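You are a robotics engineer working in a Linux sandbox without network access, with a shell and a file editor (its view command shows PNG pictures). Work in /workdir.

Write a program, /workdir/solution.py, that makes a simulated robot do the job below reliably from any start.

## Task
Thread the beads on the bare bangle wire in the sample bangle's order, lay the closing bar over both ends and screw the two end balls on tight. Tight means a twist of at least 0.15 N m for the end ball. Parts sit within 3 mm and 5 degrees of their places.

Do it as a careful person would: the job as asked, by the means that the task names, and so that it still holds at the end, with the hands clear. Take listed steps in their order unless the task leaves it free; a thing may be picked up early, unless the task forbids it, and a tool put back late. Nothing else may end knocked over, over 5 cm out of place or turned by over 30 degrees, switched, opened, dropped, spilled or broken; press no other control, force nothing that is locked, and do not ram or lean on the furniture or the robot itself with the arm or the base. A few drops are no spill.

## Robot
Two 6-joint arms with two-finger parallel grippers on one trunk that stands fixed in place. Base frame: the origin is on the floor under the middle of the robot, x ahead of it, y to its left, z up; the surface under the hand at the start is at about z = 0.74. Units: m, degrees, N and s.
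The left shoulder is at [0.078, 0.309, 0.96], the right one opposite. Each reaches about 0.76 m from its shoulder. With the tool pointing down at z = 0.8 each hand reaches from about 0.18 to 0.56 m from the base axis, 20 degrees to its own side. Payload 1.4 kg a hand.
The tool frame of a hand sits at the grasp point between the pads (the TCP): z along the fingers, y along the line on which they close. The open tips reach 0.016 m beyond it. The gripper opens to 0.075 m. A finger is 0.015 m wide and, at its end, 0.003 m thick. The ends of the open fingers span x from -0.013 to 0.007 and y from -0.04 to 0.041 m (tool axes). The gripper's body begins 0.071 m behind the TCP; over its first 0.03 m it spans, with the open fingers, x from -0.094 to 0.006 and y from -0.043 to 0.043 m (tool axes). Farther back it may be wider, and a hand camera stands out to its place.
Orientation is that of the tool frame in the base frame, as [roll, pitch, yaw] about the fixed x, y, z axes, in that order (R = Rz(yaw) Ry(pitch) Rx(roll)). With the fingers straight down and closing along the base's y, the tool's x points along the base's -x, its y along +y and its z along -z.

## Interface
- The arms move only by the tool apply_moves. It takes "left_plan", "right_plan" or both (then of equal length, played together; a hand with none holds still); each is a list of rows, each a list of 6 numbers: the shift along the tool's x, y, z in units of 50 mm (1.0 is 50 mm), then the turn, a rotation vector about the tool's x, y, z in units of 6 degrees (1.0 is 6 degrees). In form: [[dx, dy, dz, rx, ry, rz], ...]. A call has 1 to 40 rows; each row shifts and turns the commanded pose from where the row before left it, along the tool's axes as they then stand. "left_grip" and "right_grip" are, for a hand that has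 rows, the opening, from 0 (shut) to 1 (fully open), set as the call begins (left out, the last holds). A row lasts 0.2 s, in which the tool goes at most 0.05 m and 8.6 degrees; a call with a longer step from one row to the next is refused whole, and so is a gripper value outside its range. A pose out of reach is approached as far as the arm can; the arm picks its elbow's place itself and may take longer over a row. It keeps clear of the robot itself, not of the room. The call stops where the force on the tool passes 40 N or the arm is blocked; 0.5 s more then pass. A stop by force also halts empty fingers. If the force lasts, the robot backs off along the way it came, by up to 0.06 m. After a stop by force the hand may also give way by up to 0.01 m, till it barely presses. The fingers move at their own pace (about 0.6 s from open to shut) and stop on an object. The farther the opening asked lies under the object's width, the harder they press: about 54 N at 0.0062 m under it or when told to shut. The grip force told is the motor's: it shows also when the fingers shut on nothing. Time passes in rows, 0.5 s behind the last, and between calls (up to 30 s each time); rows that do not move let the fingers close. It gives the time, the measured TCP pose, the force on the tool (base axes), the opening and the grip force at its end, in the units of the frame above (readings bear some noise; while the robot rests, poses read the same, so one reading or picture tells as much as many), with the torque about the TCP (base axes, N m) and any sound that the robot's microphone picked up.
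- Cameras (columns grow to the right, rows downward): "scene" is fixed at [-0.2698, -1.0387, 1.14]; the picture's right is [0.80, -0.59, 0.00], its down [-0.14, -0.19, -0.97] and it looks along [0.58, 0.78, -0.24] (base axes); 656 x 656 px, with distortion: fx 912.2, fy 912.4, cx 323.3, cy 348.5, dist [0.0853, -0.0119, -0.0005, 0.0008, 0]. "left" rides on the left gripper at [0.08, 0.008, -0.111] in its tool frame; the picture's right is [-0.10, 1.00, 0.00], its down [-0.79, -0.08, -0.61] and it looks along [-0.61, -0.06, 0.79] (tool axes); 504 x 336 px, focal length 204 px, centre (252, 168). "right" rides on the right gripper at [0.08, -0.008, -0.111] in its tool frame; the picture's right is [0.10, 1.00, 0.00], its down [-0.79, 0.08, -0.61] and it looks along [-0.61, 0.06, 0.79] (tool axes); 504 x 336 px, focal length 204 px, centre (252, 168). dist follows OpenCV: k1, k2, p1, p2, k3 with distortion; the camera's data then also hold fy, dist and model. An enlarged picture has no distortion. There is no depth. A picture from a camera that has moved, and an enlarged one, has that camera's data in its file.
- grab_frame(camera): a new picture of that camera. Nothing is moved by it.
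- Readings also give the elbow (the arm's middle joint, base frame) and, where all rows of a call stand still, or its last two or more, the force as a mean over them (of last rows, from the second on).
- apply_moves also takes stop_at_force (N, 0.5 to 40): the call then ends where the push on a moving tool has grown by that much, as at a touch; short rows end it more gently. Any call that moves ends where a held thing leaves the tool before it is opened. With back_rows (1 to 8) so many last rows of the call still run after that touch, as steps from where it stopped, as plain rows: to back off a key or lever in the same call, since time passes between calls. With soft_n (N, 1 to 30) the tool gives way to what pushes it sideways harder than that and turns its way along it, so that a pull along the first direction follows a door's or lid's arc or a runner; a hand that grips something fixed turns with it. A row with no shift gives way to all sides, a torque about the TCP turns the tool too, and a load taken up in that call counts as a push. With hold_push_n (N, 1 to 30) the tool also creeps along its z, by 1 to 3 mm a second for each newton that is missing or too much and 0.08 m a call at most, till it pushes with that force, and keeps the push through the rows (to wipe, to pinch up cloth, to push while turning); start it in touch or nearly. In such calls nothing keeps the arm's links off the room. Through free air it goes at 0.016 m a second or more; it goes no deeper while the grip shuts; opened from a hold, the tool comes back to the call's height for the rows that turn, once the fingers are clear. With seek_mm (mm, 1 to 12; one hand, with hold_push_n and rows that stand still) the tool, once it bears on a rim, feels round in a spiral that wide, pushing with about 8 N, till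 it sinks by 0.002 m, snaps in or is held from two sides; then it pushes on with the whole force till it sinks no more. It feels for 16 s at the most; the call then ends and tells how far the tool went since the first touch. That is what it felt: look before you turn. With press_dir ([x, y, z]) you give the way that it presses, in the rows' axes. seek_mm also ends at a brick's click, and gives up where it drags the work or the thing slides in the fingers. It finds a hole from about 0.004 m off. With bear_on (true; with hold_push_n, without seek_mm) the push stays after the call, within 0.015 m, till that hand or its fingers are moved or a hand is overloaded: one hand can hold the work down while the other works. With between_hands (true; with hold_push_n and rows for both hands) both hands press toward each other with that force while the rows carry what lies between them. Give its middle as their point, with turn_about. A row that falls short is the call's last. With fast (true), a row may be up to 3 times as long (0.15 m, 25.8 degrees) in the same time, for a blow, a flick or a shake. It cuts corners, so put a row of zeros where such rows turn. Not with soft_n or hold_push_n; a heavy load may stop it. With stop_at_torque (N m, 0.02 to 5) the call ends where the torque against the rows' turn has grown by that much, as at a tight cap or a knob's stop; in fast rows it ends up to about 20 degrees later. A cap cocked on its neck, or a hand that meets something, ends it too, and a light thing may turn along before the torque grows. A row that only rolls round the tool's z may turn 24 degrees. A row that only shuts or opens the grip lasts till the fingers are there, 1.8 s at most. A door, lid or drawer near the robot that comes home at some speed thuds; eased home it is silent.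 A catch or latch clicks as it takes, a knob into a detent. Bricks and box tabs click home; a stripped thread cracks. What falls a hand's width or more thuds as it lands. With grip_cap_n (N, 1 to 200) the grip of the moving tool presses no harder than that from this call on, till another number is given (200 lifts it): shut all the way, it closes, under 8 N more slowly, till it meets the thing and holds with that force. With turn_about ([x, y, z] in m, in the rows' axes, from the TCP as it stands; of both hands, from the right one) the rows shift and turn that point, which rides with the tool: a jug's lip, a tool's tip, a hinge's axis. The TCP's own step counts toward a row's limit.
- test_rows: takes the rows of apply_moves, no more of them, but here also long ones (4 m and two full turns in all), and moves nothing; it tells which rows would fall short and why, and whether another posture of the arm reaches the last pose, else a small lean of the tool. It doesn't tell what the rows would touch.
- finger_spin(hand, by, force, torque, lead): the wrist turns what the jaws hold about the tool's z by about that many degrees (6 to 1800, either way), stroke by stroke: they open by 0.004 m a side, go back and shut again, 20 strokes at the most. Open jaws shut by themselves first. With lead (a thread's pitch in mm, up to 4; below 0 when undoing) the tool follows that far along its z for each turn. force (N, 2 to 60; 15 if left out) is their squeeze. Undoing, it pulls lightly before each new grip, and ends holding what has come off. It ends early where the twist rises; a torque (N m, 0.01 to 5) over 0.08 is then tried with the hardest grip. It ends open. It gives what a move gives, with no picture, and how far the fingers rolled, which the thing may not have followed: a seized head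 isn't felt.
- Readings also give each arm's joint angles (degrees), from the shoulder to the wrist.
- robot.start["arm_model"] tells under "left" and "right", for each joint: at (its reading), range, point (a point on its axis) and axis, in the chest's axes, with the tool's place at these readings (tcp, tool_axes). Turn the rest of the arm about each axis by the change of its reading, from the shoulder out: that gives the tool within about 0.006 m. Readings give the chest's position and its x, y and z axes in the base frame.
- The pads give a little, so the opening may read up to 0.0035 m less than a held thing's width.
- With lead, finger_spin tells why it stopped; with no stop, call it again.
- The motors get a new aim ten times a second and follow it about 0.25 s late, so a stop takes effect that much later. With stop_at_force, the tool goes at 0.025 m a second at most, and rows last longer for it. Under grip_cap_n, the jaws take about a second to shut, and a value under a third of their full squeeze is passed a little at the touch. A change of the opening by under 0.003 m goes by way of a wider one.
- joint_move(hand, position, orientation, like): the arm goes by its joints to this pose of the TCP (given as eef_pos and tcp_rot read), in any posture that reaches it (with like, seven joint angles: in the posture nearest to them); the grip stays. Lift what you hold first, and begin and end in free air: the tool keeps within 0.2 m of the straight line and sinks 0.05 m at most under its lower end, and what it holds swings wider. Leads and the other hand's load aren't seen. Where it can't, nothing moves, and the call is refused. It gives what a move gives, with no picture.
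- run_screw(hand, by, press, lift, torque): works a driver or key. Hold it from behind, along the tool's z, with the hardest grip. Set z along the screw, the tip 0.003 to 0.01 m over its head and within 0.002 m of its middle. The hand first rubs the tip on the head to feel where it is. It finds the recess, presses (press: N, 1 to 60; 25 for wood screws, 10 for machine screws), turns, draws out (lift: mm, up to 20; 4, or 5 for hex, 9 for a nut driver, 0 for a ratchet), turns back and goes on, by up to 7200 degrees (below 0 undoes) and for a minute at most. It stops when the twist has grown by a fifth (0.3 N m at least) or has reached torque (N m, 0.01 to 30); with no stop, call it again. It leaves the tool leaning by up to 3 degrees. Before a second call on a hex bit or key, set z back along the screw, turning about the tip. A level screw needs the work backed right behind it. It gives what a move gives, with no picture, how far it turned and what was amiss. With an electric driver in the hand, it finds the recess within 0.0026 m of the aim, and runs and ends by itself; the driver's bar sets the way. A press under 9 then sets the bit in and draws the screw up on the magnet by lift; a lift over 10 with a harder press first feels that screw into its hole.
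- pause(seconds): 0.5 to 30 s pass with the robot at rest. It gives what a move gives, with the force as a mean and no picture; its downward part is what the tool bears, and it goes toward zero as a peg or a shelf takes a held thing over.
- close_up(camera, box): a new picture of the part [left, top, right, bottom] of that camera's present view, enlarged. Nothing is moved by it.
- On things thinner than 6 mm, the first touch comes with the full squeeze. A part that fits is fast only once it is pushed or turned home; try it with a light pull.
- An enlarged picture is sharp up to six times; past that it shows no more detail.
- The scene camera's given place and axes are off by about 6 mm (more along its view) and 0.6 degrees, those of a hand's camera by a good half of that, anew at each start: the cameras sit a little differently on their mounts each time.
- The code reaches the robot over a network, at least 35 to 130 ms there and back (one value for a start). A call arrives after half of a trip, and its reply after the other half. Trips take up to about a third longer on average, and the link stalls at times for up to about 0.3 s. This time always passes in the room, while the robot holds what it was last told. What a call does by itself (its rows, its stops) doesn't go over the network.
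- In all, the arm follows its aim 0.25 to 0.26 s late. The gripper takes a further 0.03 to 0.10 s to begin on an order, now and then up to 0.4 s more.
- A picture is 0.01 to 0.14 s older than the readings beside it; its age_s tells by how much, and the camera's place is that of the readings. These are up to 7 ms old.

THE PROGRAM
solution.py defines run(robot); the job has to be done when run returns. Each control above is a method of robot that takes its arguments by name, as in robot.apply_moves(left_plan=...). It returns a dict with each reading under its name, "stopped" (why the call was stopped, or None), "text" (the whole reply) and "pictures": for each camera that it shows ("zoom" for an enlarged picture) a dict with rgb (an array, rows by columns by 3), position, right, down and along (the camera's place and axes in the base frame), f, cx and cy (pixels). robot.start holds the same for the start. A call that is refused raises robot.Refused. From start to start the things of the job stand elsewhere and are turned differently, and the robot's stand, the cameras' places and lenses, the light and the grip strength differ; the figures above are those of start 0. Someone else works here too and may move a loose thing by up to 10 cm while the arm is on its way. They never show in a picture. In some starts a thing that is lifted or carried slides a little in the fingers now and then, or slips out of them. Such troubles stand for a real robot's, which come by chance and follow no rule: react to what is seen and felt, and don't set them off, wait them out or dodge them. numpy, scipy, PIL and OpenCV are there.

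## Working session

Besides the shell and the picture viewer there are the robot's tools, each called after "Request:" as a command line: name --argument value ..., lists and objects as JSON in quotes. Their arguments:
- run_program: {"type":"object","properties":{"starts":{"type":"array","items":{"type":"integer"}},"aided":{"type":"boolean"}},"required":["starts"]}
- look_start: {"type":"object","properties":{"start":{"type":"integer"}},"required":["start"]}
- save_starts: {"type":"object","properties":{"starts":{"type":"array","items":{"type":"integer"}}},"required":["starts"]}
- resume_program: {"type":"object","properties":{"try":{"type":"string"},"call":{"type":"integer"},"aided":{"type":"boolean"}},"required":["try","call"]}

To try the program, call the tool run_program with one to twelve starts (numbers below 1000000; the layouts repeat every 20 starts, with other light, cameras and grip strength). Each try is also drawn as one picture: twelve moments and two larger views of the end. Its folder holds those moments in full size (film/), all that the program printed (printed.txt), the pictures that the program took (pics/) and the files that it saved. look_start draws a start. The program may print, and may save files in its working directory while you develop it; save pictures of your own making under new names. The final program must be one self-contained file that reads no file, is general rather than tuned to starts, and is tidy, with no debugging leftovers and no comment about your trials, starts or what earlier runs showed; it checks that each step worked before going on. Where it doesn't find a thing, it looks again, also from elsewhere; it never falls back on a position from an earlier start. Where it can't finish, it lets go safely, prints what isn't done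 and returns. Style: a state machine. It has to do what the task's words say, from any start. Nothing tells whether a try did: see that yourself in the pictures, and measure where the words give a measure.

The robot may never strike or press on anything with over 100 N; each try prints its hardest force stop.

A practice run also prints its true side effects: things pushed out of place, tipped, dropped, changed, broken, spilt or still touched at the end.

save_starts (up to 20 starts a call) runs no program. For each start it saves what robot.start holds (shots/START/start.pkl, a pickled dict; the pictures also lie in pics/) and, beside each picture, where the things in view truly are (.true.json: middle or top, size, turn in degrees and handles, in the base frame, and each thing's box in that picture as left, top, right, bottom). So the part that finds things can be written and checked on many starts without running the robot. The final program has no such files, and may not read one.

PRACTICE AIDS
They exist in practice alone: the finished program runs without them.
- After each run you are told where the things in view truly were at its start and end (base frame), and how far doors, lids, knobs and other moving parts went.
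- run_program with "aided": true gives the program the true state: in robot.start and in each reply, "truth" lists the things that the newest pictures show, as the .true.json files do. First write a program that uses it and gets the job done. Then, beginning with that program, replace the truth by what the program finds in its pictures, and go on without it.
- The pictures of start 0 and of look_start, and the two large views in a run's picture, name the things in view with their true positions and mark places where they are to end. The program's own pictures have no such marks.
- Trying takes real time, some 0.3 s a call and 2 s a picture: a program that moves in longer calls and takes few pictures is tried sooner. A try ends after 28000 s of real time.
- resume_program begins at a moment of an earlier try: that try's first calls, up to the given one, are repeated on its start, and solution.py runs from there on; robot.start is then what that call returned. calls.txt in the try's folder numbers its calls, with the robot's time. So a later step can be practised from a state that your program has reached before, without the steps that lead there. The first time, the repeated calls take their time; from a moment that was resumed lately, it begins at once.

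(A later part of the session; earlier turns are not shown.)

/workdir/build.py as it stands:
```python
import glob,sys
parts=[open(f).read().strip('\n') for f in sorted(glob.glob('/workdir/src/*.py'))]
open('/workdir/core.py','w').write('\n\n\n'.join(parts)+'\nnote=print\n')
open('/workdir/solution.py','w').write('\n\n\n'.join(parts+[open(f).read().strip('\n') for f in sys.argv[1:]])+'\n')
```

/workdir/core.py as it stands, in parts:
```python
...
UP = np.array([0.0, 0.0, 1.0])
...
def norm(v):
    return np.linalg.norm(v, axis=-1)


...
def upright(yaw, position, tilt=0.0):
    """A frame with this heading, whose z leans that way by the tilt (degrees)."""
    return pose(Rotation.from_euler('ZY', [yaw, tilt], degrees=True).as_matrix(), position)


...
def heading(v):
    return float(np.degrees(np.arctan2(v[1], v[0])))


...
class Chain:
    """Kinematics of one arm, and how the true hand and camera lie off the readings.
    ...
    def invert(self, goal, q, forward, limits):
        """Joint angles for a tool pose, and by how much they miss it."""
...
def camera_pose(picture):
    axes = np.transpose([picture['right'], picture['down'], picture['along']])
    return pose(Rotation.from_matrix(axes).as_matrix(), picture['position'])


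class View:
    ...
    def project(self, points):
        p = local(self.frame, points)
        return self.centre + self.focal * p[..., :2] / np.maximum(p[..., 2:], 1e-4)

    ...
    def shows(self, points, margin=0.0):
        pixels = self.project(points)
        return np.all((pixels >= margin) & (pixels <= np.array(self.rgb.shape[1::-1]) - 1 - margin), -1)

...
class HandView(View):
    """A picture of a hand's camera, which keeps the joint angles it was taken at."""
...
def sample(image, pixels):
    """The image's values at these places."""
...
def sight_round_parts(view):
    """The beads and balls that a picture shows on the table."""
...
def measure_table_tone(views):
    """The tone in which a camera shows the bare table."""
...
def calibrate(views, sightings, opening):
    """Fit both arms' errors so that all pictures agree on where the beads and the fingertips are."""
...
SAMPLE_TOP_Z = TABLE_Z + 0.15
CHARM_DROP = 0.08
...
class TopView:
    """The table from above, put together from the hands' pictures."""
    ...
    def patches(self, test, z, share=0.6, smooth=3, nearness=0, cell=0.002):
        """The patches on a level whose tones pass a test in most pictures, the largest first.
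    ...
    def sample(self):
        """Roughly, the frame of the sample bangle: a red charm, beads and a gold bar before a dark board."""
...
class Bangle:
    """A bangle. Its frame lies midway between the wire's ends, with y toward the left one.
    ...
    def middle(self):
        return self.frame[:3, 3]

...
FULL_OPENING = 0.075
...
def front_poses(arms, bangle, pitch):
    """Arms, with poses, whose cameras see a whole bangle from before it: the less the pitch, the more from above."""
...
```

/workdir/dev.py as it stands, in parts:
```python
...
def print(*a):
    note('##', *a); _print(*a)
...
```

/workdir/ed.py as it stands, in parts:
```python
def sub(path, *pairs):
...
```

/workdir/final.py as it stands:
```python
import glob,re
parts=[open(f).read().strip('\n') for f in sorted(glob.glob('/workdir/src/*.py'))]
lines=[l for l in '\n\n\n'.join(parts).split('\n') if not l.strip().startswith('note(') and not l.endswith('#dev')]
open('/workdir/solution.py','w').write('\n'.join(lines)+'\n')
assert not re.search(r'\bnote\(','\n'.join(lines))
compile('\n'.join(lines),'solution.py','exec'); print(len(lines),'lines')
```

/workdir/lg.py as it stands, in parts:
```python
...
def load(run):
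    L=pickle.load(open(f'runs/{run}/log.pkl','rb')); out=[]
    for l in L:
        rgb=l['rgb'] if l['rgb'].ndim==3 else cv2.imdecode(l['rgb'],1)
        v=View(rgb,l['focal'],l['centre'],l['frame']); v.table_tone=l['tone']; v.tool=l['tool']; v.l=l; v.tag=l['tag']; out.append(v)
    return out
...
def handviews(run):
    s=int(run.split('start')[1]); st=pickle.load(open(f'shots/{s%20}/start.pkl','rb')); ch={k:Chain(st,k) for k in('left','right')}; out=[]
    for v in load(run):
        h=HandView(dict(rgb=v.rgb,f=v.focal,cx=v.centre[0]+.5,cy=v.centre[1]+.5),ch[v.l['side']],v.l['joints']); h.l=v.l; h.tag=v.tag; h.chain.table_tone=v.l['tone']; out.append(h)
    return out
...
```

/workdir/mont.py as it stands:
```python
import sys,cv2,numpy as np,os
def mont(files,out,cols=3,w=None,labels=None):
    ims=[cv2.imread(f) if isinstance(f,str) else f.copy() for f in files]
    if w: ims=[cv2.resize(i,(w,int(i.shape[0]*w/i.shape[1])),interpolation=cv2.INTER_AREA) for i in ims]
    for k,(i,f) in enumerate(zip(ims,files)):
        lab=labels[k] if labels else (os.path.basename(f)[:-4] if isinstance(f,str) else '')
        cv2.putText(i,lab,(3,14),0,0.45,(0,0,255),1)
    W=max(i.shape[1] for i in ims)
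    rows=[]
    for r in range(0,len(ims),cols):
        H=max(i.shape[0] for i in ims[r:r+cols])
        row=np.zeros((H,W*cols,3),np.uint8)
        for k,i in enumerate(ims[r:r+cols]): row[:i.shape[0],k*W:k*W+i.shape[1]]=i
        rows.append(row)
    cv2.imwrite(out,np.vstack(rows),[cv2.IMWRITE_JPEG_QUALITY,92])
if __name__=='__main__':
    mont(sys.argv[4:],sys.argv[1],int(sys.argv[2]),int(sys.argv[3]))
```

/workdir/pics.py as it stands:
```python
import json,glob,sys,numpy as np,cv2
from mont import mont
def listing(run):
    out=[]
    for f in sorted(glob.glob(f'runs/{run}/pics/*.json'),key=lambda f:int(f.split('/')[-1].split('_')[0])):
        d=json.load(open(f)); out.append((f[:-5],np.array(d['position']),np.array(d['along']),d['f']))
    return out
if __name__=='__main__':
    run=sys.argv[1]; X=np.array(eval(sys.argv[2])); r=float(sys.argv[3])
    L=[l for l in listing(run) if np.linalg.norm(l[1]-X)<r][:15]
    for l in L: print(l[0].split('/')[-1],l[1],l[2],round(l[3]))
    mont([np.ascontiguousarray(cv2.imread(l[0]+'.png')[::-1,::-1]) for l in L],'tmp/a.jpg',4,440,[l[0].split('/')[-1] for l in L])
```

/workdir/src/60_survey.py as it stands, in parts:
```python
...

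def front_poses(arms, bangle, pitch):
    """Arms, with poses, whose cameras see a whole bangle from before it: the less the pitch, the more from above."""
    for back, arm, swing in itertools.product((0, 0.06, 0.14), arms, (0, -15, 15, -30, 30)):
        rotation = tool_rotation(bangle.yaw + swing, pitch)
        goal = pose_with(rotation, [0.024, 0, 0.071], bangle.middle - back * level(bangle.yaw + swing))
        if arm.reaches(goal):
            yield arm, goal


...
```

View /workdir/tmp/a.jpg

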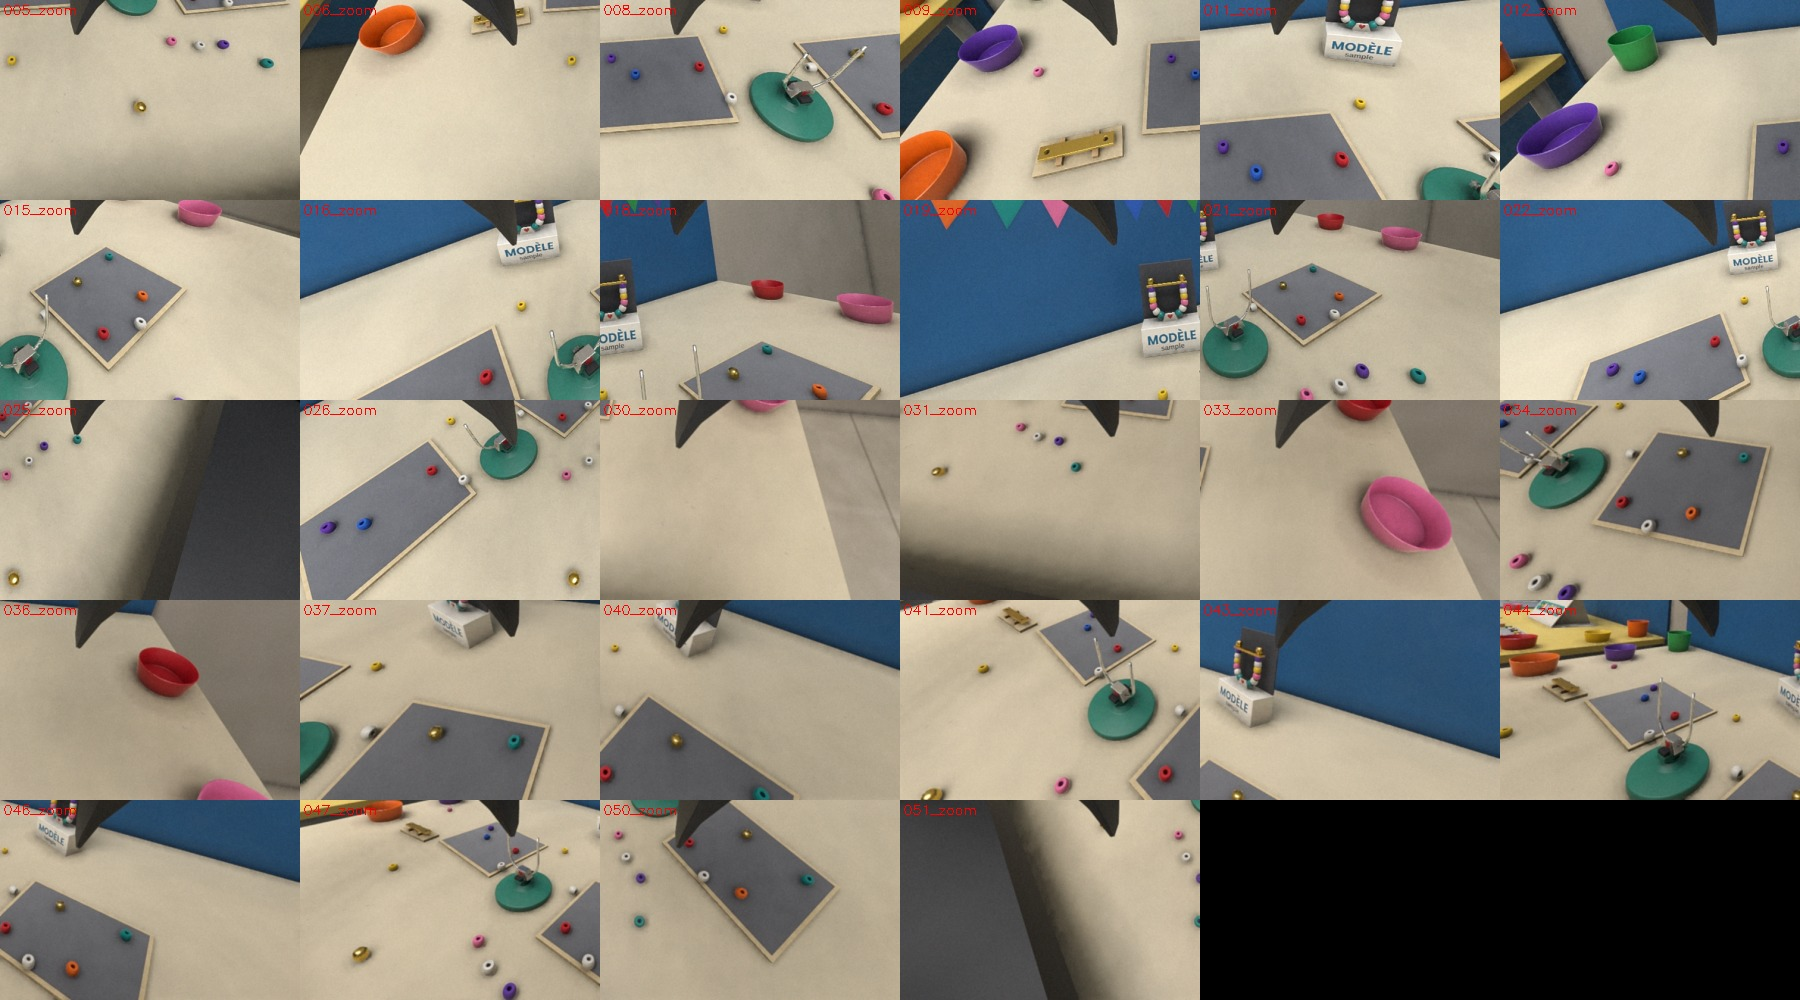

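```bash
cd /workdir && cat src/10_kin.py src/40_calib.py | head -240; grep -l "sample()" an*.py
```

```text
# ---------------------------------------------------------------- arms

JOINTS = [0, 1, 3, 4, 5, 6]
HAND_MASS_POINT = np.array([-0.0445, 0.0, -0.12])
CAMERA_POINT = np.array([0.087, 0.0, -0.12])


class Chain:
    """Kinematics of one arm, and how the true hand and camera lie off the readings.

    errors: joint offsets (6), sag of the three pitch joints (3), shift of the arm's foot (3),
    turn (3) and shift (3) of the camera on its mount.
    """
    USUAL_ERRORS = np.r_[np.zeros(6), np.radians([0.5, 0.5, 2.0]), np.zeros(9)]
    ERROR_SCALE = np.r_[np.radians([0.5, 0.6, 0.6, 3, 3, 3]), np.radians([0.7, 1, 2]), 0.015, 0.008, 0.01,
                        np.radians([0.3] * 3), 0.004, 0.004, 0.008]

    def __init__(self, start, side):
        model, chest = start['arm_model'][side], np.array(start['chest position'])
        self.side = side
        self.zero = np.radians(model['at'])[JOINTS]
        self.limits = np.radians(model['range'])[JOINTS]
        self.points = np.array(model['point'])[JOINTS] + chest
        self.axes = unit(np.array(model['axis'])[JOINTS])
        self.tool = pose(Rotation.from_matrix(np.transpose(model['tool_axes'])).as_matrix(), model['tcp'] + chest)
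        self.foot = self.points[0]
        self.given_mount = np.linalg.inv(self.read_pose(start)) @ camera_pose(start['pictures'][side])
        self.errors = self.USUAL_ERRORS.copy()
        self.table_tone = np.zeros(3)

    def read_pose(self, reading):
        rotation = Rotation.from_euler('xyz', reading[self.side + '_tcp_rot'], degrees=True)
        return pose(rotation.as_matrix(), reading[self.side + '_eef_pos'])

    def read_joints(self, reading):
        seed = np.radians(reading[self.side + '_joint angles'])[JOINTS]
        return self.invert(self.read_pose(reading), seed, self.nominal, self.limits + [-0.05, 0.05])[0]

    def links(self, q):
        """The tool pose, and each joint's axis and a point on it."""
        frame, axes, points = np.eye(4), np.empty((6, 3)), np.empty((6, 3))
        for i, rotation in enumerate(turn(self.axes * (q - self.zero)[:, None])):
            axes[i], points[i] = frame[:3, :3] @ self.axes[i], place(frame, self.points[i])
            frame = frame @ pose(rotation, self.points[i] - rotation @ self.points[i])
        return frame @ self.tool, axes, points

    def nominal(self, q):
        return self.links(q)[0]

    def jacobian(self, q, tool_point=(0.0, 0.0, 0.0)):
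        tool, axes, points = self.links(q)
        return np.vstack([np.cross(axes, place(tool, tool_point) - points).T, axes.T])

    def wrist_spheres(self, q):
        """Spheres that cover the wrist and the forearm's end: x, y, z (tool axes) and radius."""
        tool, axes, points = self.links(q)
        middle = points[4] - 0.039 * axes[4]
        centres = [*np.linspace(points[5], middle, 3), *np.linspace(middle, points[3], 4),
                   *np.linspace(middle, middle + 0.07 * axes[4], 4), *np.linspace(points[3], points[2], 10)[:4]]
        return np.c_[local(tool, centres), np.full(len(centres), 0.035)]

    def true(self, q):
        """Where the tool truly is at these readings."""
        bent = q + self.errors[:6]
        bent[1:4] -= self.errors[6:9] * (self.jacobian(q, HAND_MASS_POINT)[2, 1:4] + [0.35, 0.25, 0.05])
        tool = self.nominal(bent)
        return shifted(tool, self.offset(tool[:3, 3]))

    def offset(self, point):
        """The shift of the whole arm, and that the hand travels a little less far than it is read to."""
        return self.errors[9:12] - [0.007, 0.014, 0] * (point - [0.4, self.foot[1] / 2, 0])

    @property
    def mount(self):
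        return self.given_mount @ pose(turn(self.errors[12:15]), self.errors[15:18])

    def bearing(self, point):
        return heading(point - self.foot)

    def solve(self, goal, seed, spare=0.004):
        """Joint angles for a true tool pose. The elbow keeps some reach to spare, as a straight arm is unsteady."""
        upper, lower = np.diff(self.points[1:4], axis=0)
        outward = self.offset(goal[:3, 3]) @ level(self.bearing(goal[:3, 3]))
        spare += max(outward, -outward - 0.008, 0)
        limits = self.limits + [0.03, -0.03]
        limits[2, 0] = (self.zero[2] - np.arccos(unit(upper) @ unit(lower))
                        + 2 * np.arccos(1 - spare / (norm(upper) + norm(lower))))
        return self.invert(goal, seed, self.true, limits)

    def nearest(self, goal, seed):
        """The pose nearest to a goal that the arm gets to with ease."""
        return self.true(self.solve(goal, seed, spare=0.012)[0])

    def reaches(self, goal, spare=0.01):
        """Whether the arm gets to a pose without folding up, and with the camera clear of the robot's trunk."""
        q, miss = self.solve(goal, self.zero, spare)
        camera = place(self.nominal(q), CAMERA_POINT)
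        over_trunk = camera[2] > 0.92 and norm((camera - self.foot)[:2]) > 0.115
        return miss < 3e-4 and q[1] > np.radians(-28) and (camera[0] > 0.205 or abs(camera[1]) > 0.48 or over_trunk)

    def invert(self, goal, q, forward, limits):
        """Joint angles for a tool pose, and by how much they miss it."""
        weights = np.array([1, 1, 1, 0.2, 0.2, 0.2])
        for _ in range(25):
            now = forward(q)
            miss = weights * np.r_[goal[:3, 3] - now[:3, 3], turn_vector(goal[:3, :3] @ now[:3, :3].T)]
            jac = weights[:, None] * self.jacobian(q)
            for _ in range(2):
                step = np.linalg.solve(jac.T @ jac + 2e-5 * np.eye(6), jac.T @ miss)
                jac[:, np.clip(q + step, *limits.T) == q] = 0
            if np.abs(step).max() < 1e-5:
                break
            q = np.clip(q + step * min(1.0, 0.4 / np.abs(step).max()), *limits.T)
        return q, norm(miss)


def finger_corners(opening, side):
    """The corners of one finger (tool axes)."""
    outline = [(0.007, 0.016, 0.003), (-0.006, 0.016, 0.003), (-0.075, -0.06, 0.0055), (0.007, -0.06, 0.0055)]
    return np.array([[x, side * (opening / 2 + t), z] for x, z, thick in outline for t in (0, thick)])
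# ---------------------------------------------------------------- calibration

def fingertips(opening):
    """The points of the two fingers that stand out farthest in the hand's picture (tool axes)."""
    return np.array([[0.0065, side * (opening / 2 + 0.0017), 0.015] for side in (-1, 1)])


def measure_table_tone(views):
    """The tone in which a camera shows the bare table."""
    found = []
    for view in views:
        points = view.on_level(view.pixels(4), TABLE_Z)
        image = tones(view.rgb)[::4, ::4][(np.abs(points[..., 0] - 0.52) < 0.28) & (np.abs(points[..., 1]) < 0.45)]
        if len(image) > 100:
            found.append(np.median(image[image[:, 0] >= np.median(image[:, 0])], 0))
    return np.median(found, 0)


def sight_fingertip(views, tip):
    """The ray to a fingertip in the camera's axes. It is what stays dark in all pictures."""
    mount = views[0].chain.given_mount
    in_tool = [View(v.rgb, v.focal, v.centre, mount) for v in views]
    patches = [v.facing(tip, 0.0001, 130) for v in in_tool if v.shows(tip, 15)]
    grey = np.percentile([p.rgb.max(2) for p in patches], 75, axis=0)
    dark = grey < (np.percentile(grey, 1) + np.percentile(grey, 70)) / 2
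    _, labels, stats, _ = cv2.connectedComponentsWithStats(dark.astype(np.uint8))
    rows, columns = np.nonzero(labels == 1 + stats[1:, cv2.CC_STAT_AREA].argmax())
    return patches[0].ray([columns[rows < rows.min() + 12].mean(), rows.min()]) @ mount[:3, :3]


def group_sightings(sightings, gate):
    """Sightings of one and the same thing, the nearest first."""
    groups = []
    for seen in sorted(sightings, key=lambda s: s.distance):
        def miss(group):
            point = local(seen.view.frame, group[0].at())
            return norm(np.cross(point, seen.ray))
        same = min((g for g in groups if g[0].kind == seen.kind), key=miss, default=None)
        if same and miss(same) < gate:
            same.append(seen)
        else:
            groups.append([seen])
    return groups


def rest_height(group):
    """Height of a round part's middle, by whether the table or a grey board shows round it."""
    view, point = group[0].view, group[0].at()
    ring = np.c_[point[:2] + 0.012 * circle(36), np.full(36, TABLE_Z + 0.004)]
    ring = ring[norm(np.cross(ring - point, unit(point - view.eye))) > 1.25 * RADIUS]
    on_board = np.mean(sample(tones(view.rgb), view.project(ring))[:, 2] - view.table_tone[2] > 0.2) > 0.2
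    return TABLE_Z + on_board * BOARD_HEIGHT + (BALL_HEIGHT if group[0].kind == 'ball' else BEAD_HEIGHT) / 2


def calibrate(views, sightings, opening):
    """Fit both arms' errors so that all pictures agree on where the beads and the fingertips are."""
    chains = list(dict.fromkeys(v.chain for v in views))
    tips = fingertips(opening)
    tip_rays = [np.array([sight_fingertip([v for v in views if v.chain is c], t) for t in tips]) for c in chains]
    stations = {}
    for view in views:
        stations.setdefault((view.chain, view.joints.tobytes()), []).append(view)
    central = [min((v for v in views if v.chain is c), key=lambda v: norm(v.eye[:2] - [0.35, 0])) for c in chains]
    size = len(chains) * len(Chain.ERROR_SCALE)

    def apply(x):
        for chain, part in zip(chains, np.split(x[:size], len(chains))):
            chain.errors = Chain.USUAL_ERRORS + part * Chain.ERROR_SCALE
        for same in stations.values():
            tool = same[0].chain.true(same[0].joints)
            for each in same:
                each.put(tool)
        tip_miss = [unit(local(c.mount, tips)) - rays for c, rays in zip(chains, tip_rays)]
        off_reading = [(v.tool - v.chain.nominal(v.joints))[:3, 3] / [0.003, 0.007, 0.006] for v in central]
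        return np.r_[x[:size], np.ravel(tip_miss) / 0.0007, np.ravel(off_reading)]

    def softened(miss):
        length = norm(miss)[:, None] + 1e-9
        return (miss / length * np.sqrt(4 * np.log1p(length ** 2 / 4))).ravel()

    clear = [s for s in sightings if s.kind != 'white' and s.roundness > 0.6 and s.free > 0.9]
    x = np.zeros(size)
    for gate in (0.09, 0.04, 0.02):
        apply(x)
        points = np.array([s.at() for s in clear])
        pairs = np.array([(i, j) for i, j in itertools.combinations(range(len(clear)), 2)
                          if clear[i].kind == clear[j].kind and norm(points[i] - points[j]) < gate])
        if len(pairs) < 20:
            raise Trouble('too few beads are in sight to check the cameras by')

        def pair_misses(y):
            prior = apply(y)
            at = np.array([s.at() for s in clear])
            return np.r_[prior, softened((at[pairs[:, 0]] - at[pairs[:, 1]]) / (gate / 8))]
        x = least_squares(pair_misses, x, max_nfev=8).x

    apply(x)
    groups = [g for g in group_sightings([s for s in sightings if s.roundness > 0.55 and s.free > 0.9], 0.009)
              if len(g) > 1]
    marks = np.array([g[0].at(rest_height(g)) for g in groups])
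    seen = [s for g in groups for s in g]
    index = np.repeat(np.arange(len(groups)), [len(g) for g in groups])
    rays = np.array([s.ray for s in seen])

    def ray_misses(y):
        prior, moves = apply(y), y[size:].reshape(-1, 3) / 1000
        frames = np.array([s.view.frame for s in seen])
        expected = np.einsum('ni,nij->nj', (marks + moves)[index] - frames[:, :3, 3], frames[:, :3, :3])
        return np.r_[prior, softened((unit(expected) - rays) / 0.0015), softened(moves[:, 2:] / 0.0005)]
    apply(least_squares(ray_misses, np.r_[x, np.zeros(marks.size)], max_nfev=12).x)
```

```bash
cd /workdir && python3 build.py dev.py && python3 final.py && cat > an77.py <<'E'
# rebuild surveys from the saved pictures of whole runs -> tmp/sv/RUN.pkl (calibrated views)
import os,sys,json,glob,pickle
from lg import *
import core; core.note=lambda *a:None
os.makedirs('tmp/sv',exist_ok=True)
def build(run):
    s=int(run.split('start')[1]); st=pickle.load(open(f'shots/{s%20}/start.pkl','rb')); ch={k:Chain(st,k) for k in('left','right')}
    fs=sorted(glob.glob(f'runs/{run}/pics/*zoom.json'),key=lambda f:int(f.split('/')[-1].split('_')[0]))[:28]
    views=[]
    for i,f in enumerate(fs):
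        d=json.load(open(f)); d['rgb']=cv2.imread(f[:-4]+'png')[:,:,::-1].copy(); c=ch['left' if i<14 else 'right']
        if i%2==0:
            tool=camera_pose(d)@np.linalg.inv(c.given_mount); q,m=c.invert(tool,c.zero,c.nominal,c.limits); assert m<1e-3
        views.append(HandView(d,c,q))
    for c in ch.values(): c.table_tone=measure_table_tone([v for v in views if v.chain is c])
    S=[x for v in views for x in sight_round_parts(v)]
    calibrate(views,S,FULL_OPENING)
    pickle.dump(views,open(f'tmp/sv/{run}.pkl','wb'))
if __name__=='__main__':
    for run in sys.argv[1:]:
        run=run.split('/')[-1]
        if not os.path.exists(f'tmp/sv/{run}.pkl'):
            try: build(run)
            except Exception as e: print(run,repr(e))
E
export OMP_NUM_THREADS=1; (python3 an77.py runs/040_* runs/033_* runs/028_* & python3 an77.py runs/038_* runs/030_* runs/031_* ; wait); ls tmp/sv | wc -l; df -h . | tail -1
```

```text
2012 lines
66
/dev/vda        252G   12G   70G  15% /
```

```bash
cd /workdir && cat > an78.py <<'E'
import sys,glob,pickle,time
from lg import *
import core; core.note=lambda *a:None
fs=sorted(glob.glob('tmp/sv/*.pkl'),key=lambda f:int(f.split('start')[1][:-4])%20)
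k=int(sys.argv[1])
for f in fs[k*33:k*33+33]:
    V=pickle.load(open(f,'rb')); top=TopView(V,FULL_OPENING); t=time.time()
    try: fr=top.sample(); out=f'{np.round(fr[:2,3]*1e3)} {heading(fr[:3,0]):.0f}'
    except Trouble as e: out=str(e)
    print(int(f.split('start')[1][:-4])%20,f[7:-4],out,f'{time.time()-t:.1f}')
E
export OMP_NUM_THREADS=1; (python3 an78.py 0 > tmp/o0 & python3 an78.py 1 > tmp/o1; wait); cat tmp/o0 tmp/o1 | paste - - 
```

```text
0 033_start500 [791.00 -65.00] -5 2.4	0 040_start700 [791.00 -65.00] -5 1.5
0 031_start400 [791.00 -63.00] -10 1.7	0 038_start500 [791.00 -66.00] -5 2.3
0 038_start620 [794.00 -65.00] -5 2.3	1 028_start201 [ 766.00 -160.00] -10 2.4
1 038_start601 [ 765.00 -163.00] -10 2.3	1 030_start401 [ 768.00 -162.00] -15 1.9
2 038_start602 [ 722.00 -224.00] 10 2.1	2 030_start402 [ 720.00 -224.00] 10 1.8
2 028_start202 [ 723.00 -226.00] 10 1.8	3 031_start403 [ 786.00    2.00] -30 1.8
3 040_start703 [789.00  -1.00] -30 1.8	3 028_start203 [788.00  -1.00] -30 2.1
3 033_start503 [788.00  -2.00] -30 2.3	4 040_start704 [ 697.00   57.00] -45 2.2
4 033_start504 [ 700.00   57.00] -45 2.2	4 031_start404 [ 697.00   57.00] -45 2.3
5 028_start205 [ 707.00 -243.00] -20 2.3	5 030_start405 [ 707.00 -241.00] -20 2.2
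5 038_start605 [ 707.00 -243.00] -20 2.0	6 033_start506 [ 729.00 -175.00] -40 1.9
6 040_start706 [ 728.00 -175.00] -40 1.9	6 028_start206 [ 729.00 -172.00] -40 1.9
6 038_start626 [ 729.00 -175.00] -35 2.3	6 030_start406 [ 731.00 -175.00] -40 2.3
7 033_start507 [ 687.00 -218.00] 0 2.2	7 030_start307 [ 682.00 -218.00] 0 2.5
7 028_start207 [ 685.00 -221.00] 0 2.5	7 031_start427 [ 685.00 -219.00] 0 2.7
7 038_start627 [ 686.00 -221.00] 5 2.4	7 040_start707 [ 686.00 -221.00] 0 2.3
8 030_start408 [ 743.00 -207.00] -15 2.2	8 038_start608 [ 745.00 -207.00] -15 2.6
9 030_start209 [ 681.00 -131.00] -30 2.2	9 040_start709 [ 682.00 -129.00] -30 2.3
9 033_start509 [ 683.00 -129.00] -30 2.2	10 031_start410 [ 648.00   16.00] 15 2.1
10 033_start510 [ 648.00   16.00] 20 1.9	10 040_start710 [ 647.00   15.00] 15 1.8
11 030_start411 [ 726.00 -129.00] -20 1.8	11 028_start211 [ 725.00 -128.00] -20 1.7
11 038_start611 [ 725.00 -127.00] -20 1.7	12 033_start512 [ 709.00 -154.00] 20 1.7
12 040_start712 [ 707.00 -155.00] 20 1.8	12 031_start412 [ 709.00 -155.00] 20 1.9
13 030_start413 [ 778.00 -110.00] -30 1.9	13 038_start613 [ 782.00 -110.00] -30 1.9
14 030_start314 [756.00 -56.00] -30 1.9	14 028_start214 [758.00 -55.00] -25 2.0
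14 038_start614 [754.00 -56.00] -20 1.8	15 038_start615 [ 777.00 -146.00] -40 1.8
15 030_start415 [ 781.00 -148.00] -40 2.0	16 040_start716 [753.00 -89.00] -40 2.1
16 033_start516 [751.00 -88.00] -40 2.3	16 030_start216 [754.00 -91.00] -45 2.6
16 031_start416 [749.00 -87.00] -60 2.1	17 040_start717 [704.00 -92.00] -5 2.0
17 031_start417 [703.00 -94.00] -10 2.0	17 033_start517 [702.00 -95.00] -5 2.1
18 040_start718 [ 730.00 -154.00] -45 2.3	18 033_start518 [ 731.00 -158.00] -50 2.6
18 031_start418 [ 727.00 -155.00] -45 2.0	19 033_start519 [796.00 -73.00] 20 1.9
19 040_start719 [790.00 -76.00] 30 1.9	19 031_start419 [796.00 -75.00] 15 2.0
```

```bash
cd /workdir && cat > an79.py <<'E'
import sys,glob,pickle,time
from lg import *
import core; core.note=lambda *a:None
for run in ['040_start703','033_start503','031_start403','028_start203','040_start719','040_start700']:
    V=pickle.load(open(f'tmp/sv/{run}.pkl','rb')); top=TopView(V,FULL_OPENING)
    P=top.patches(lambda t: t[..., 1] > 0.7, SAMPLE_TOP_Z - CHARM_DROP, 0.3, 1)
    fr=top.sample(); arms=[V[0].chain,V[-1].chain]
    print(run,len(list(front_poses(arms,Bangle(fr),48))),[(np.round(p.middle[:2]*1e3),np.round(np.array(p.size)*1e3)) for p in P if norm(p.middle[:2]-fr[:2,3])<0.05],len(P))
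    c=fr[:3,3]-CHARM_DROP*UP
    print('   ',[(i,round(float(sample(t[...,1],v.project(c+np.array([[0,y,z] for y in np.linspace(-.004,.004,5) for z in np.linspace(-.004,.004,5)]))).max()),2)) for i,(v,t,o) in enumerate(zip(V,top.tones,top.open)) if v.shows(c) and sample(o,v.project(c[None]))[0]])
E
python3 an79.py
```

```text
040_start703 0 [(array([787.00,  -1.00]), array([ 14.00,  10.00]))] 22
    [(4, 1.82), (7, 1.69), (8, 1.78), (9, 1.83), (11, 1.6), (19, 0.65), (22, 1.13), (24, 0.92)]
033_start503 0 [(array([ 786.00,    0.00]), array([ 12.00,   8.00]))] 24
    [(4, 1.75), (8, 1.73), (9, 1.7), (11, 1.38), (19, 0.01), (22, 1.51), (24, 1.34)]
031_start403 0 [(array([ 784.00,    2.00]), array([ 15.00,   8.00]))] 19
    [(4, 1.69), (8, 1.52), (9, 1.51), (11, 1.27), (19, 0.84), (22, 1.44), (24, 1.21)]
028_start203 0 [(array([ 786.00,    1.00]), array([ 16.00,  10.00]))] 27
    [(4, 1.95), (7, 1.78), (8, 1.92), (9, 1.94), (11, 1.73), (19, 0.12), (22, 1.31), (24, 1.14)]
040_start719 3 [(array([790.00, -74.00]), array([ 8.00,  8.00]))] 21
    [(4, 0.87), (7, 1.07), (8, 1.06), (9, 1.07), (10, 0.76), (11, 0.92), (19, 1.68), (22, 1.65), (24, 1.3)]
040_start700 3 [(array([787.00, -63.00]), array([ 14.00,  10.00]))] 28
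    [(4, 1.7), (7, 1.54), (8, 1.57), (9, 1.65), (10, 1.24), (11, 1.33), (19, 1.4), (20, 1.41), (22, 1.49)]
```

```bash
cd /workdir && PYTHONPATH=. python3 - <<'E'
from ed import sub
sub('src/65_plan.py' if 'def front_poses' in open('src/65_plan.py').read() else 'src/60_survey.py', "(0, 0.06, 0.14), arms", "(0, 0.06, 0.14, 0.2, 0.26), arms")
E
python3 build.py dev.py && python3 final.py && cat > an80.py <<'E'
from lg import *
V=pickle.load(open('tmp/sv/040_start703.pkl','rb')); arms=[V[0].chain,V[-1].chain]
for x in (0.66,0.79,0.83):
  for y in (-0.3,-0.1,0,0.1):
    print(x,y,[ (len(P),int(1e3*norm((P[0][1]@P[0][0].mount)[:3,3]-[x,y,SAMPLE_TOP_Z])) if P else 0) for yaw in (-60,-30,0,30) for P in [list(itertools.islice(front_poses(arms,Bangle(upright(yaw,[x,y,SAMPLE_TOP_Z])),48),4))]])
E
python3 an80.py; python3 - <<'E'
from pics import *
L=listing('040_start712')
n=lambda l:int(l[0].split('/')[-1].split('_')[0])
sv=[n(l) for l in L if round(l[3])==382 and n(l)>60]
print(sv[0],sv[-1])
S=[l for l in L if sv[0]-75<n(l)<sv[0]][-20:]
for l in S: print(n(l),np.round(l[1],3),np.round(l[2],2),round(l[3]))
mont([np.ascontiguousarray(cv2.imread(l[0]+'.png')[::-1,::-1]) for l in S],'tmp/a.jpg',5,350,[l[0].split('/')[-1] for l in S])
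E
```

```text
2012 lines
0.66 -0.3 [(4, 187), (4, 187), (4, 187), (4, 187)]
0.66 -0.1 [(4, 324), (4, 187), (4, 187), (4, 187)]
0.66 0 [(4, 247), (4, 247), (4, 187), (4, 187)]
0.66 0.1 [(4, 191), (4, 191), (4, 191), (4, 191)]
0.79 -0.3 [(3, 319), (4, 243), (4, 243), (4, 243)]
0.79 -0.1 [(3, 382), (4, 319), (4, 319), (4, 319)]
0.79 0 [(4, 382), (4, 382), (4, 319), (4, 319)]
0.79 0.1 [(4, 324), (4, 324), (4, 324), (4, 324)]
0.83 -0.3 [(2, 378), (4, 319), (4, 319), (4, 319)]
0.83 -0.1 [(1, 441), (4, 319), (4, 319), (4, 319)]
0.83 0 [(3, 382), (4, 382), (4, 382), (4, 378)]
0.83 0.1 [(2, 382), (4, 382), (4, 382), (4, 382)]
747 789
676 [ 0.382 -0.212  1.031] [ 0.83  0.24 -0.5 ] 1227
678 [ 0.349 -0.218  1.021] [ 0.87  0.25 -0.42] 1227
680 [ 0.469 -0.201  0.83 ] [ 0.94  0.29 -0.2 ] 1227
683 [ 0.472 -0.199  0.808] [ 0.94  0.29 -0.2 ] 1227
687 [ 0.473 -0.201  0.8  ] [ 0.94  0.29 -0.2 ] 1227
689 [ 0.475 -0.199  0.798] [ 0.94  0.29 -0.2 ] 1227
694 [ 0.477 -0.198  0.833] [ 0.94  0.29 -0.2 ] 1227
697 [ 0.363 -0.061  0.94 ] [ 0.95  0.24 -0.19] 495
698 [ 0.363 -0.061  0.94 ] [ 0.95  0.24 -0.19] 1227
701 [ 0.36  -0.062  0.926] [ 0.95  0.24 -0.19] 603
702 [ 0.36  -0.062  0.926] [ 0.95  0.24 -0.19] 1227
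714 [0.374 0.04  0.966] [ 0.85 -0.5  -0.18] 1227
718 [ 0.355 -0.038  0.935] [ 0.98  0.07 -0.19] 513
719 [ 0.355 -0.038  0.935] [ 0.98  0.07 -0.19] 1227
721 [ 0.354 -0.038  0.928] [ 0.98  0.07 -0.19] 594
722 [ 0.354 -0.038  0.928] [ 0.98  0.07 -0.19] 1227
736 [0.391 0.054 0.941] [ 0.77 -0.58 -0.27] 1227
740 [ 0.355 -0.001  0.997] [ 0.93  0.07 -0.36] 643
```

View /workdir/tmp/a.jpg

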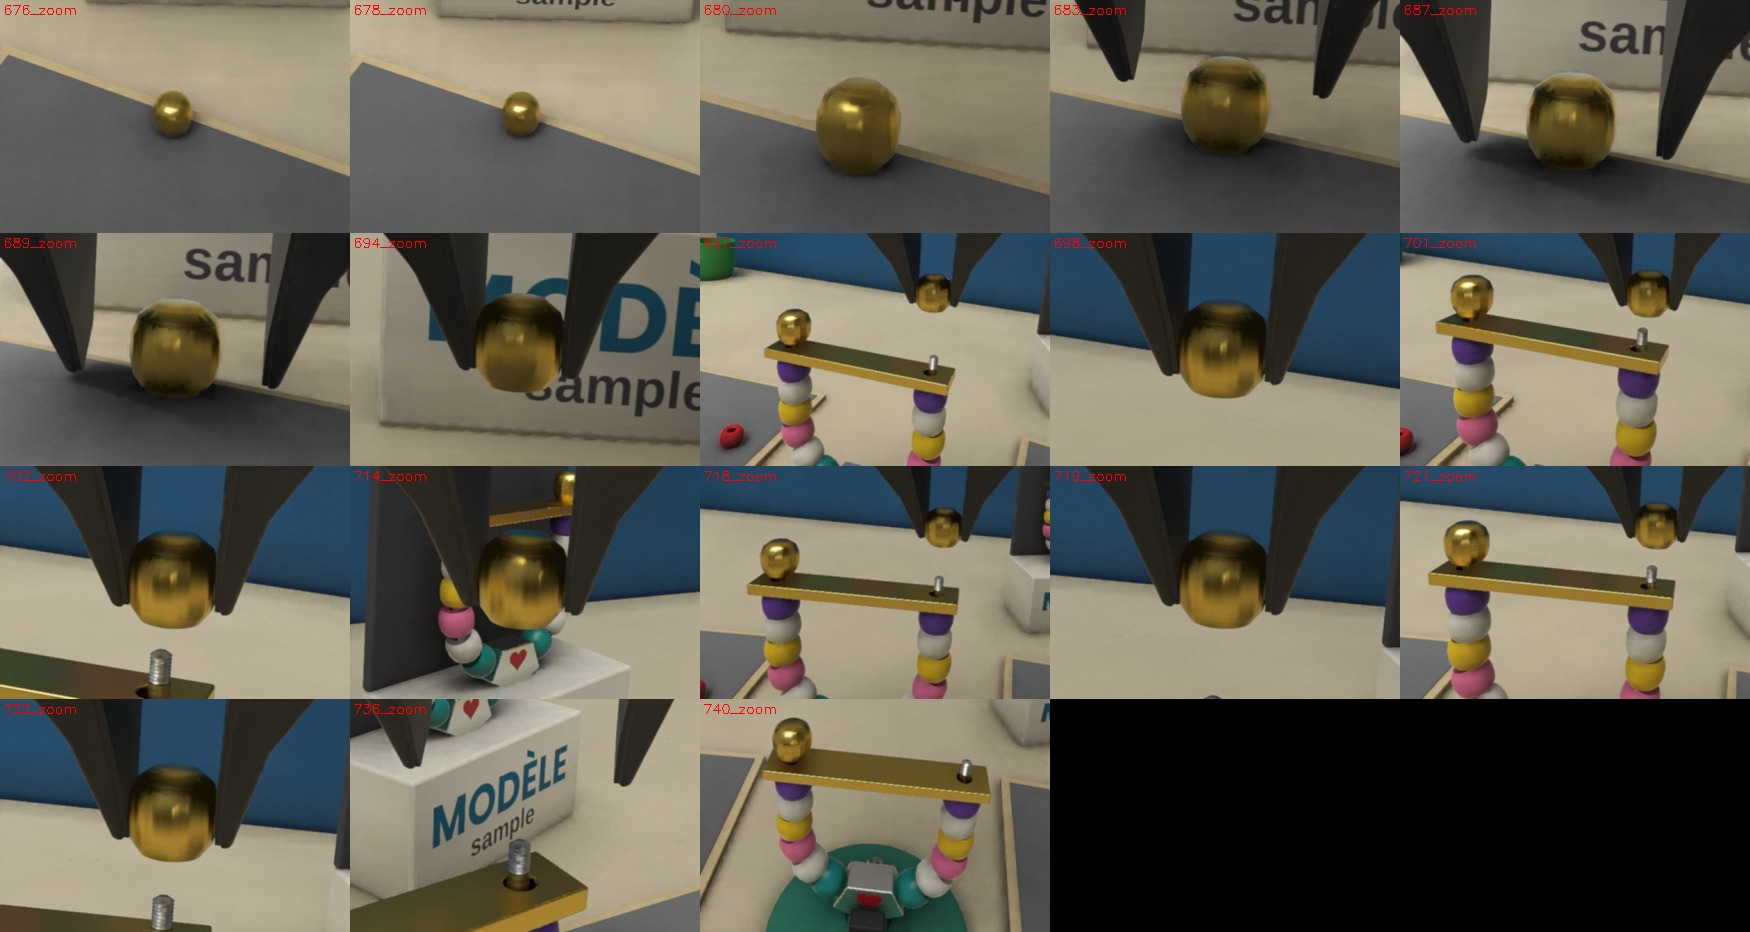

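```bash
cd /workdir && python3 - <<'E'
import glob,re
for f in sorted(glob.glob('runs/03[018]_*/trace.txt')+glob.glob('runs/028_*/trace.txt')):
    T=open(f).read().split('\n')
    for i,l in enumerate(T):
        if '>> start_ball' in l:
            seg=[]
            for m in T[i+1:]:
                if '>>' in m: break
                seg.append(m)
            s=[re.findall(r'-?\d+\.\d+',m) for m in seg if 'sunk' in m]
            print(f[5:17],' | '.join(' '.join(f'{float(x):4.1f}' for x in v) for v in s[-3:]),'FAIL' if any('##' in m for m in seg) else '')
E
grep -n "" runs/040_start712/calls.txt | sed -n 655,700p | awk '{printf "%s %s %s; ", $1,$2,$4}'
```

```text
028_start201 -0.6  0.1 -0.7 | -0.1 -0.4 -0.9 | -0.2  0.5 -0.1 
028_start201 -1.9 -1.0 -1.8 | -0.7  0.7 -1.8 | -1.8  0.1 -1.4 
028_start202 -0.2  0.5 -1.1 |  0.1  1.2 -1.2 | -0.7  2.1  0.0 
028_start202 -1.6  0.0 -0.5 | -1.2  1.6 -1.6 | -3.7  0.7  0.1 
028_start203 -1.4 -0.0 -0.9 | -0.7  2.2 -1.5 | -1.0  2.0  1.0 
028_start203 -0.3 -0.5 -0.2 |  0.6  2.4 -0.8 | -0.8  1.6  0.4 
028_start206 -1.0  0.6 -1.1 | -0.5  1.3 -1.4 | -2.3  2.6 -0.4 
028_start206 -1.0  0.0 -2.0 |  0.4  1.8 -3.0 | -0.5  1.9 -1.8 
028_start207  1.2 -0.3 -1.3 |  1.1  2.6 -2.0 | -0.2  2.4  0.5 
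028_start207 -1.1 -0.9 -0.7 |  0.0  0.0 -1.6 | -0.7  0.9 -0.3 
028_start211 -0.7  0.1 -1.8 |  0.7  2.0 -1.6 | -1.3  4.0 -0.7 
028_start211 -1.4  0.2  0.1 | -0.7  2.1 -0.1 | -0.8  2.5  1.2 
028_start214 -0.6  0.7 -1.1 |  0.2  1.9 -0.8 | -1.3  3.6 -0.0 
028_start214 -0.6 -1.0 -2.1 | -1.4 -0.1 -2.9 | -1.3 -0.0 -2.4 
030_start209 -0.0  0.0 -0.0 | -0.0  0.0 -0.0 | -0.0  0.0 -0.0 
030_start209 -0.0 -0.0 -0.0 | -0.0  0.0 -0.0 | -0.0  0.0 -0.0 
030_start216 -0.0  0.0 -0.0 | -0.0  0.0 -0.0 | -0.0  0.0  0.0 
030_start216 -0.0  0.0 -0.0 |  0.0  0.0 -0.0 | -0.0  0.0  0.0 
030_start307 -0.0  0.0 -0.0 |  0.0  0.0 -0.0 | -0.0  0.0  0.0 
030_start307 -0.0 -0.0 -0.0 |  0.0  0.0 -0.0 |  0.0  0.0  0.0 
030_start314 -0.0  0.0 -0.0 |  0.0  0.0 -0.0 | -0.0  0.0  0.0 
030_start314 -0.0 -0.0 -0.0 |  0.0  0.0 -0.0 | -0.0  0.0  0.0 
030_start401 -0.0 -0.0  0.0 |  0.0 -0.0 -0.0 | -0.0 -0.0  0.0 FAIL
030_start401 -0.0  0.0 -0.0 | -0.0  0.0 -0.0 | -0.0  0.0 -0.0 
030_start401 -0.0  0.0 -0.0 |  0.0  0.0 -0.0 |  0.0  0.0 -0.0 
030_start402 -0.0  0.0 -0.0 | -0.0  0.0  0.0 | -0.0  0.0  0.0 
030_start402 -0.0 -0.0 -0.0 |  0.0  0.0 -0.0 | -0.0  0.0  0.0 
030_start405 -0.0 -0.0 -0.0 |  0.0  0.0 -0.0 | -0.0  0.0  0.0 
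030_start405 -0.0  0.0 -0.0 | -0.0  0.0 -0.0 | -0.0  0.0 -0.0 
030_start406  0.0 -0.0 -0.0 |  0.0 -0.0 -0.0 | -0.0  0.0  0.0 
030_start406 -0.0 -0.0 -0.0 | -0.0  0.0 -0.0 |  0.0  0.0 -0.0 
030_start408 -0.0 -0.0 -0.0 | -0.0 -0.0 -0.0 | -0.0  0.0 -0.0 
030_start408 -0.0  0.0 -0.0 |  0.0  0.0 -0.0 |  0.0  0.0  0.0 
030_start411 -0.0  0.0 -0.0 |  0.0  0.0 -0.0 | -0.0  0.0 -0.0 
030_start411 -0.0 -0.0 -0.0 |  0.0  0.0 -0.0 | -0.0  0.0 -0.0 
030_start413 -0.0  0.0 -0.0 |  0.0  0.0 -0.0 | -0.0  0.0  0.0 
030_start413 -0.0 -0.0 -0.0 |  0.0 -0.0 -0.0 | -0.0  0.0  0.0 
030_start415  0.0  0.0 -0.0 |  0.0  0.0 -0.0 |  0.0  0.0 -0.0 
030_start415 -0.0 -0.0 -0.0 | -0.0 -0.0 -0.0 | -0.0 -0.0 -0.0 
031_start403 -0.0  0.0 -0.0 | -0.0  0.0 -0.0 | -0.0  0.0  0.0 
031_start403 -0.0 -0.0 -0.0 | -0.0  0.0 -0.0 | -0.0  0.0  0.0 
031_start417 -0.0  0.0 -0.0 | -0.0  0.0 -0.0 | -0.0  0.0 -0.0 
031_start417 -0.0  0.0 -0.0 | -0.0  0.0 -0.0 | -0.0  0.0  0.0 
031_start427 -0.0  0.0 -0.0 |  0.0  0.0 -0.0 | -0.0  0.0 -0.0 
031_start427  0.0 -0.0 -0.0 |  0.0  0.0 -0.0 |  0.0  0.0  0.0 
038_start500 -2.0  0.3 -0.6 |  0.1  3.2 -1.3 | -0.5  3.2 -0.5 
038_start500 -0.1 -0.6  0.1 |  0.0  1.2 -0.2 | -0.7  1.1  1.4 
038_start601  0.5  1.1 -0.5 |  0.8  2.8 -1.1 | -1.4  3.1 -0.3 
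038_start601 -0.2  0.1 -0.8 |  2.2  0.8 -1.3 |  0.1  1.2 -0.9 
038_start602 -1.0  0.6 -0.9 | -0.6  2.9 -1.4 | -0.7  2.4  0.3 
038_start602 -0.8 -1.0 -1.3 | -0.6  2.1 -1.8 | -0.1  2.0  0.7 
038_start605 -0.4  0.5 -2.1 |  0.3  1.9 -1.8 | -1.2  3.9 -1.1 
038_start605 -0.6  0.1 -0.6 |  0.6 -0.2  0.1 |  0.3  0.8  0.4 
038_start608  0.1  0.2 -1.0 |  0.5  1.8 -1.0 |  0.7  1.4 -0.1 
038_start608 -0.3 -0.4 -1.3 |  0.3  1.5 -1.1 | -1.3  0.8  0.3 
038_start611 -0.4  0.2 -1.4 |  0.5  1.6 -1.1 | -1.8  4.5 -0.1 
038_start611 -1.6  0.5  0.0 | -1.1  1.7 -0.3 | -3.0  1.7  1.3 
038_start613 -0.9  0.7 -0.7 | -0.4  2.0 -1.6 | -1.0  2.9 -0.4 
038_start613 -0.4 -0.1 -0.3 |  0.1  0.5 -0.6 | -0.3  0.2  0.5 
038_start614  0.2  0.6 -1.9 |  1.6  1.3 -1.5 |  0.1  3.5 -0.3 
038_start614 -1.0 -0.5 -0.6 | -1.8 -0.2 -1.0 | -1.7  0.2 -0.6 
038_start615 -0.4 -0.1 -0.8 |  1.1  1.1 -0.7 | -1.9  4.0  0.1 
038_start615 -0.7 -0.5 -1.0 |  0.2  1.5 -2.1 | -2.6  1.9 -0.8 
038_start620 -0.7  0.3 -1.4 | -0.0  2.3 -1.6 |  0.1  1.7 -0.0 
038_start620  0.0  0.7 -0.8 |  0.5  2.4 -0.4 |  0.5  1.9  0.4 
038_start626 -0.6  0.6 -0.5 | -1.1  1.1 -0.3 | -0.7  2.4  0.3 
038_start626 -0.7 -0.6 -1.4 |  0.2  2.1 -1.9 |  0.7  1.8 -1.1 
038_start627 -0.6  0.2 -1.1 |  0.1  2.4 -1.3 | -1.9  3.4 -0.1 
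038_start627  FAIL
038_start627 -1.2 -0.2 -0.7 |  0.6  0.9 -1.7 | -0.6  2.1  0.4 
655:655 983.9 apply_moves; 656:656 986.1 apply_moves; 657:657 988.7 apply_moves; 658:658 990.9 apply_moves; 659:659 992.4 apply_moves; 660:660 993.4 apply_moves; 661:661 994.8 apply_moves; 662:662 994.8 close_up; 663:663 997.2 apply_moves; 664:664 998.1 apply_moves; 665:665 998.2 close_up; 666:666 998.8 close_up; 667:667 999.9 apply_moves; 668:668 1000.0 close_up; 669:669 1000.6 close_up; 670:670 1001.6 apply_moves; 671:671 1002.6 apply_moves; 672:672 1003.4 apply_moves; 673:673 1004.1 apply_moves; 674:674 1004.9 apply_moves; 675:675 1006.7 apply_moves; 676:676 1009.3 apply_moves; 677:677 1011.0 apply_moves; 678:678 1012.0 apply_moves; 679:679 1013.1 apply_moves; 680:680 1014.5 apply_moves; 681:681 1015.5 apply_moves; 682:682 1016.6 apply_moves; 683:683 1016.7 close_up; 684:684 1018.2 apply_moves; 685:685 1019.4 apply_moves; 686:686 1022.0 apply_moves; 687:687 1022.1 close_up; 688:688 1026.0 apply_moves; 689:689 1027.2 apply_moves; 690:690 1033.5 apply_moves; 691:691 1034.3 apply_moves; 692:692 1035.5 apply_moves; 693:693 1037.3 apply_moves; 694:694 1037.3 close_up; 695:695 1037.4 close_up; 696:696 1039.4 apply_moves; 697:697 1039.5 close_up; 698:698 1039.5 close_up; 699:699 1040.9 apply_moves; 700:700 1041.0 close_up; 
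```

```bash
cd /workdir && sed -n 700,718p runs/040_start712/calls.txt | awk '{printf "%s %s %s; ", $1,$2,$4}'; cat resume.py
```

```text
700 1041.0 close_up; 701 1041.0 close_up; 702 1043.6 apply_moves; 703 1043.7 close_up; 704 1043.7 close_up; 705 1045.5 apply_moves; 706 1045.5 close_up; 707 1045.6 close_up; 708 1047.0 apply_moves; 709 1047.1 close_up; 710 1047.1 close_up; 711 1049.1 apply_moves; 712 1049.2 close_up; 713 1049.2 close_up; 714 1052.2 apply_moves; 715 1054.0 apply_moves; 716 1054.1 close_up; 717 1054.1 close_up; 718 1056.1 apply_moves; # python3 resume.py RUN SNAP [STATE] [extra files] : builds solution.py that resumes from that snapshot
import sys,pickle,base64,subprocess
run,k=sys.argv[1],int(sys.argv[2]); c,name,b=pickle.load(open(f'runs/{run}/snaps.pkl','rb'))[k]
st=[a for a in sys.argv[3:] if not a.endswith('.py')]
open('tmp/res.py','w').write(f"RESUME={base64.b64encode(b)!r}\nCALLS[0]={c}\nSTATE={st[0] if st else None!r}\n")
subprocess.run(['python3','build.py','dev.py','tmp/res.py']+[a for a in sys.argv[3:] if a.endswith('.py')]); print('call',c,name)
```

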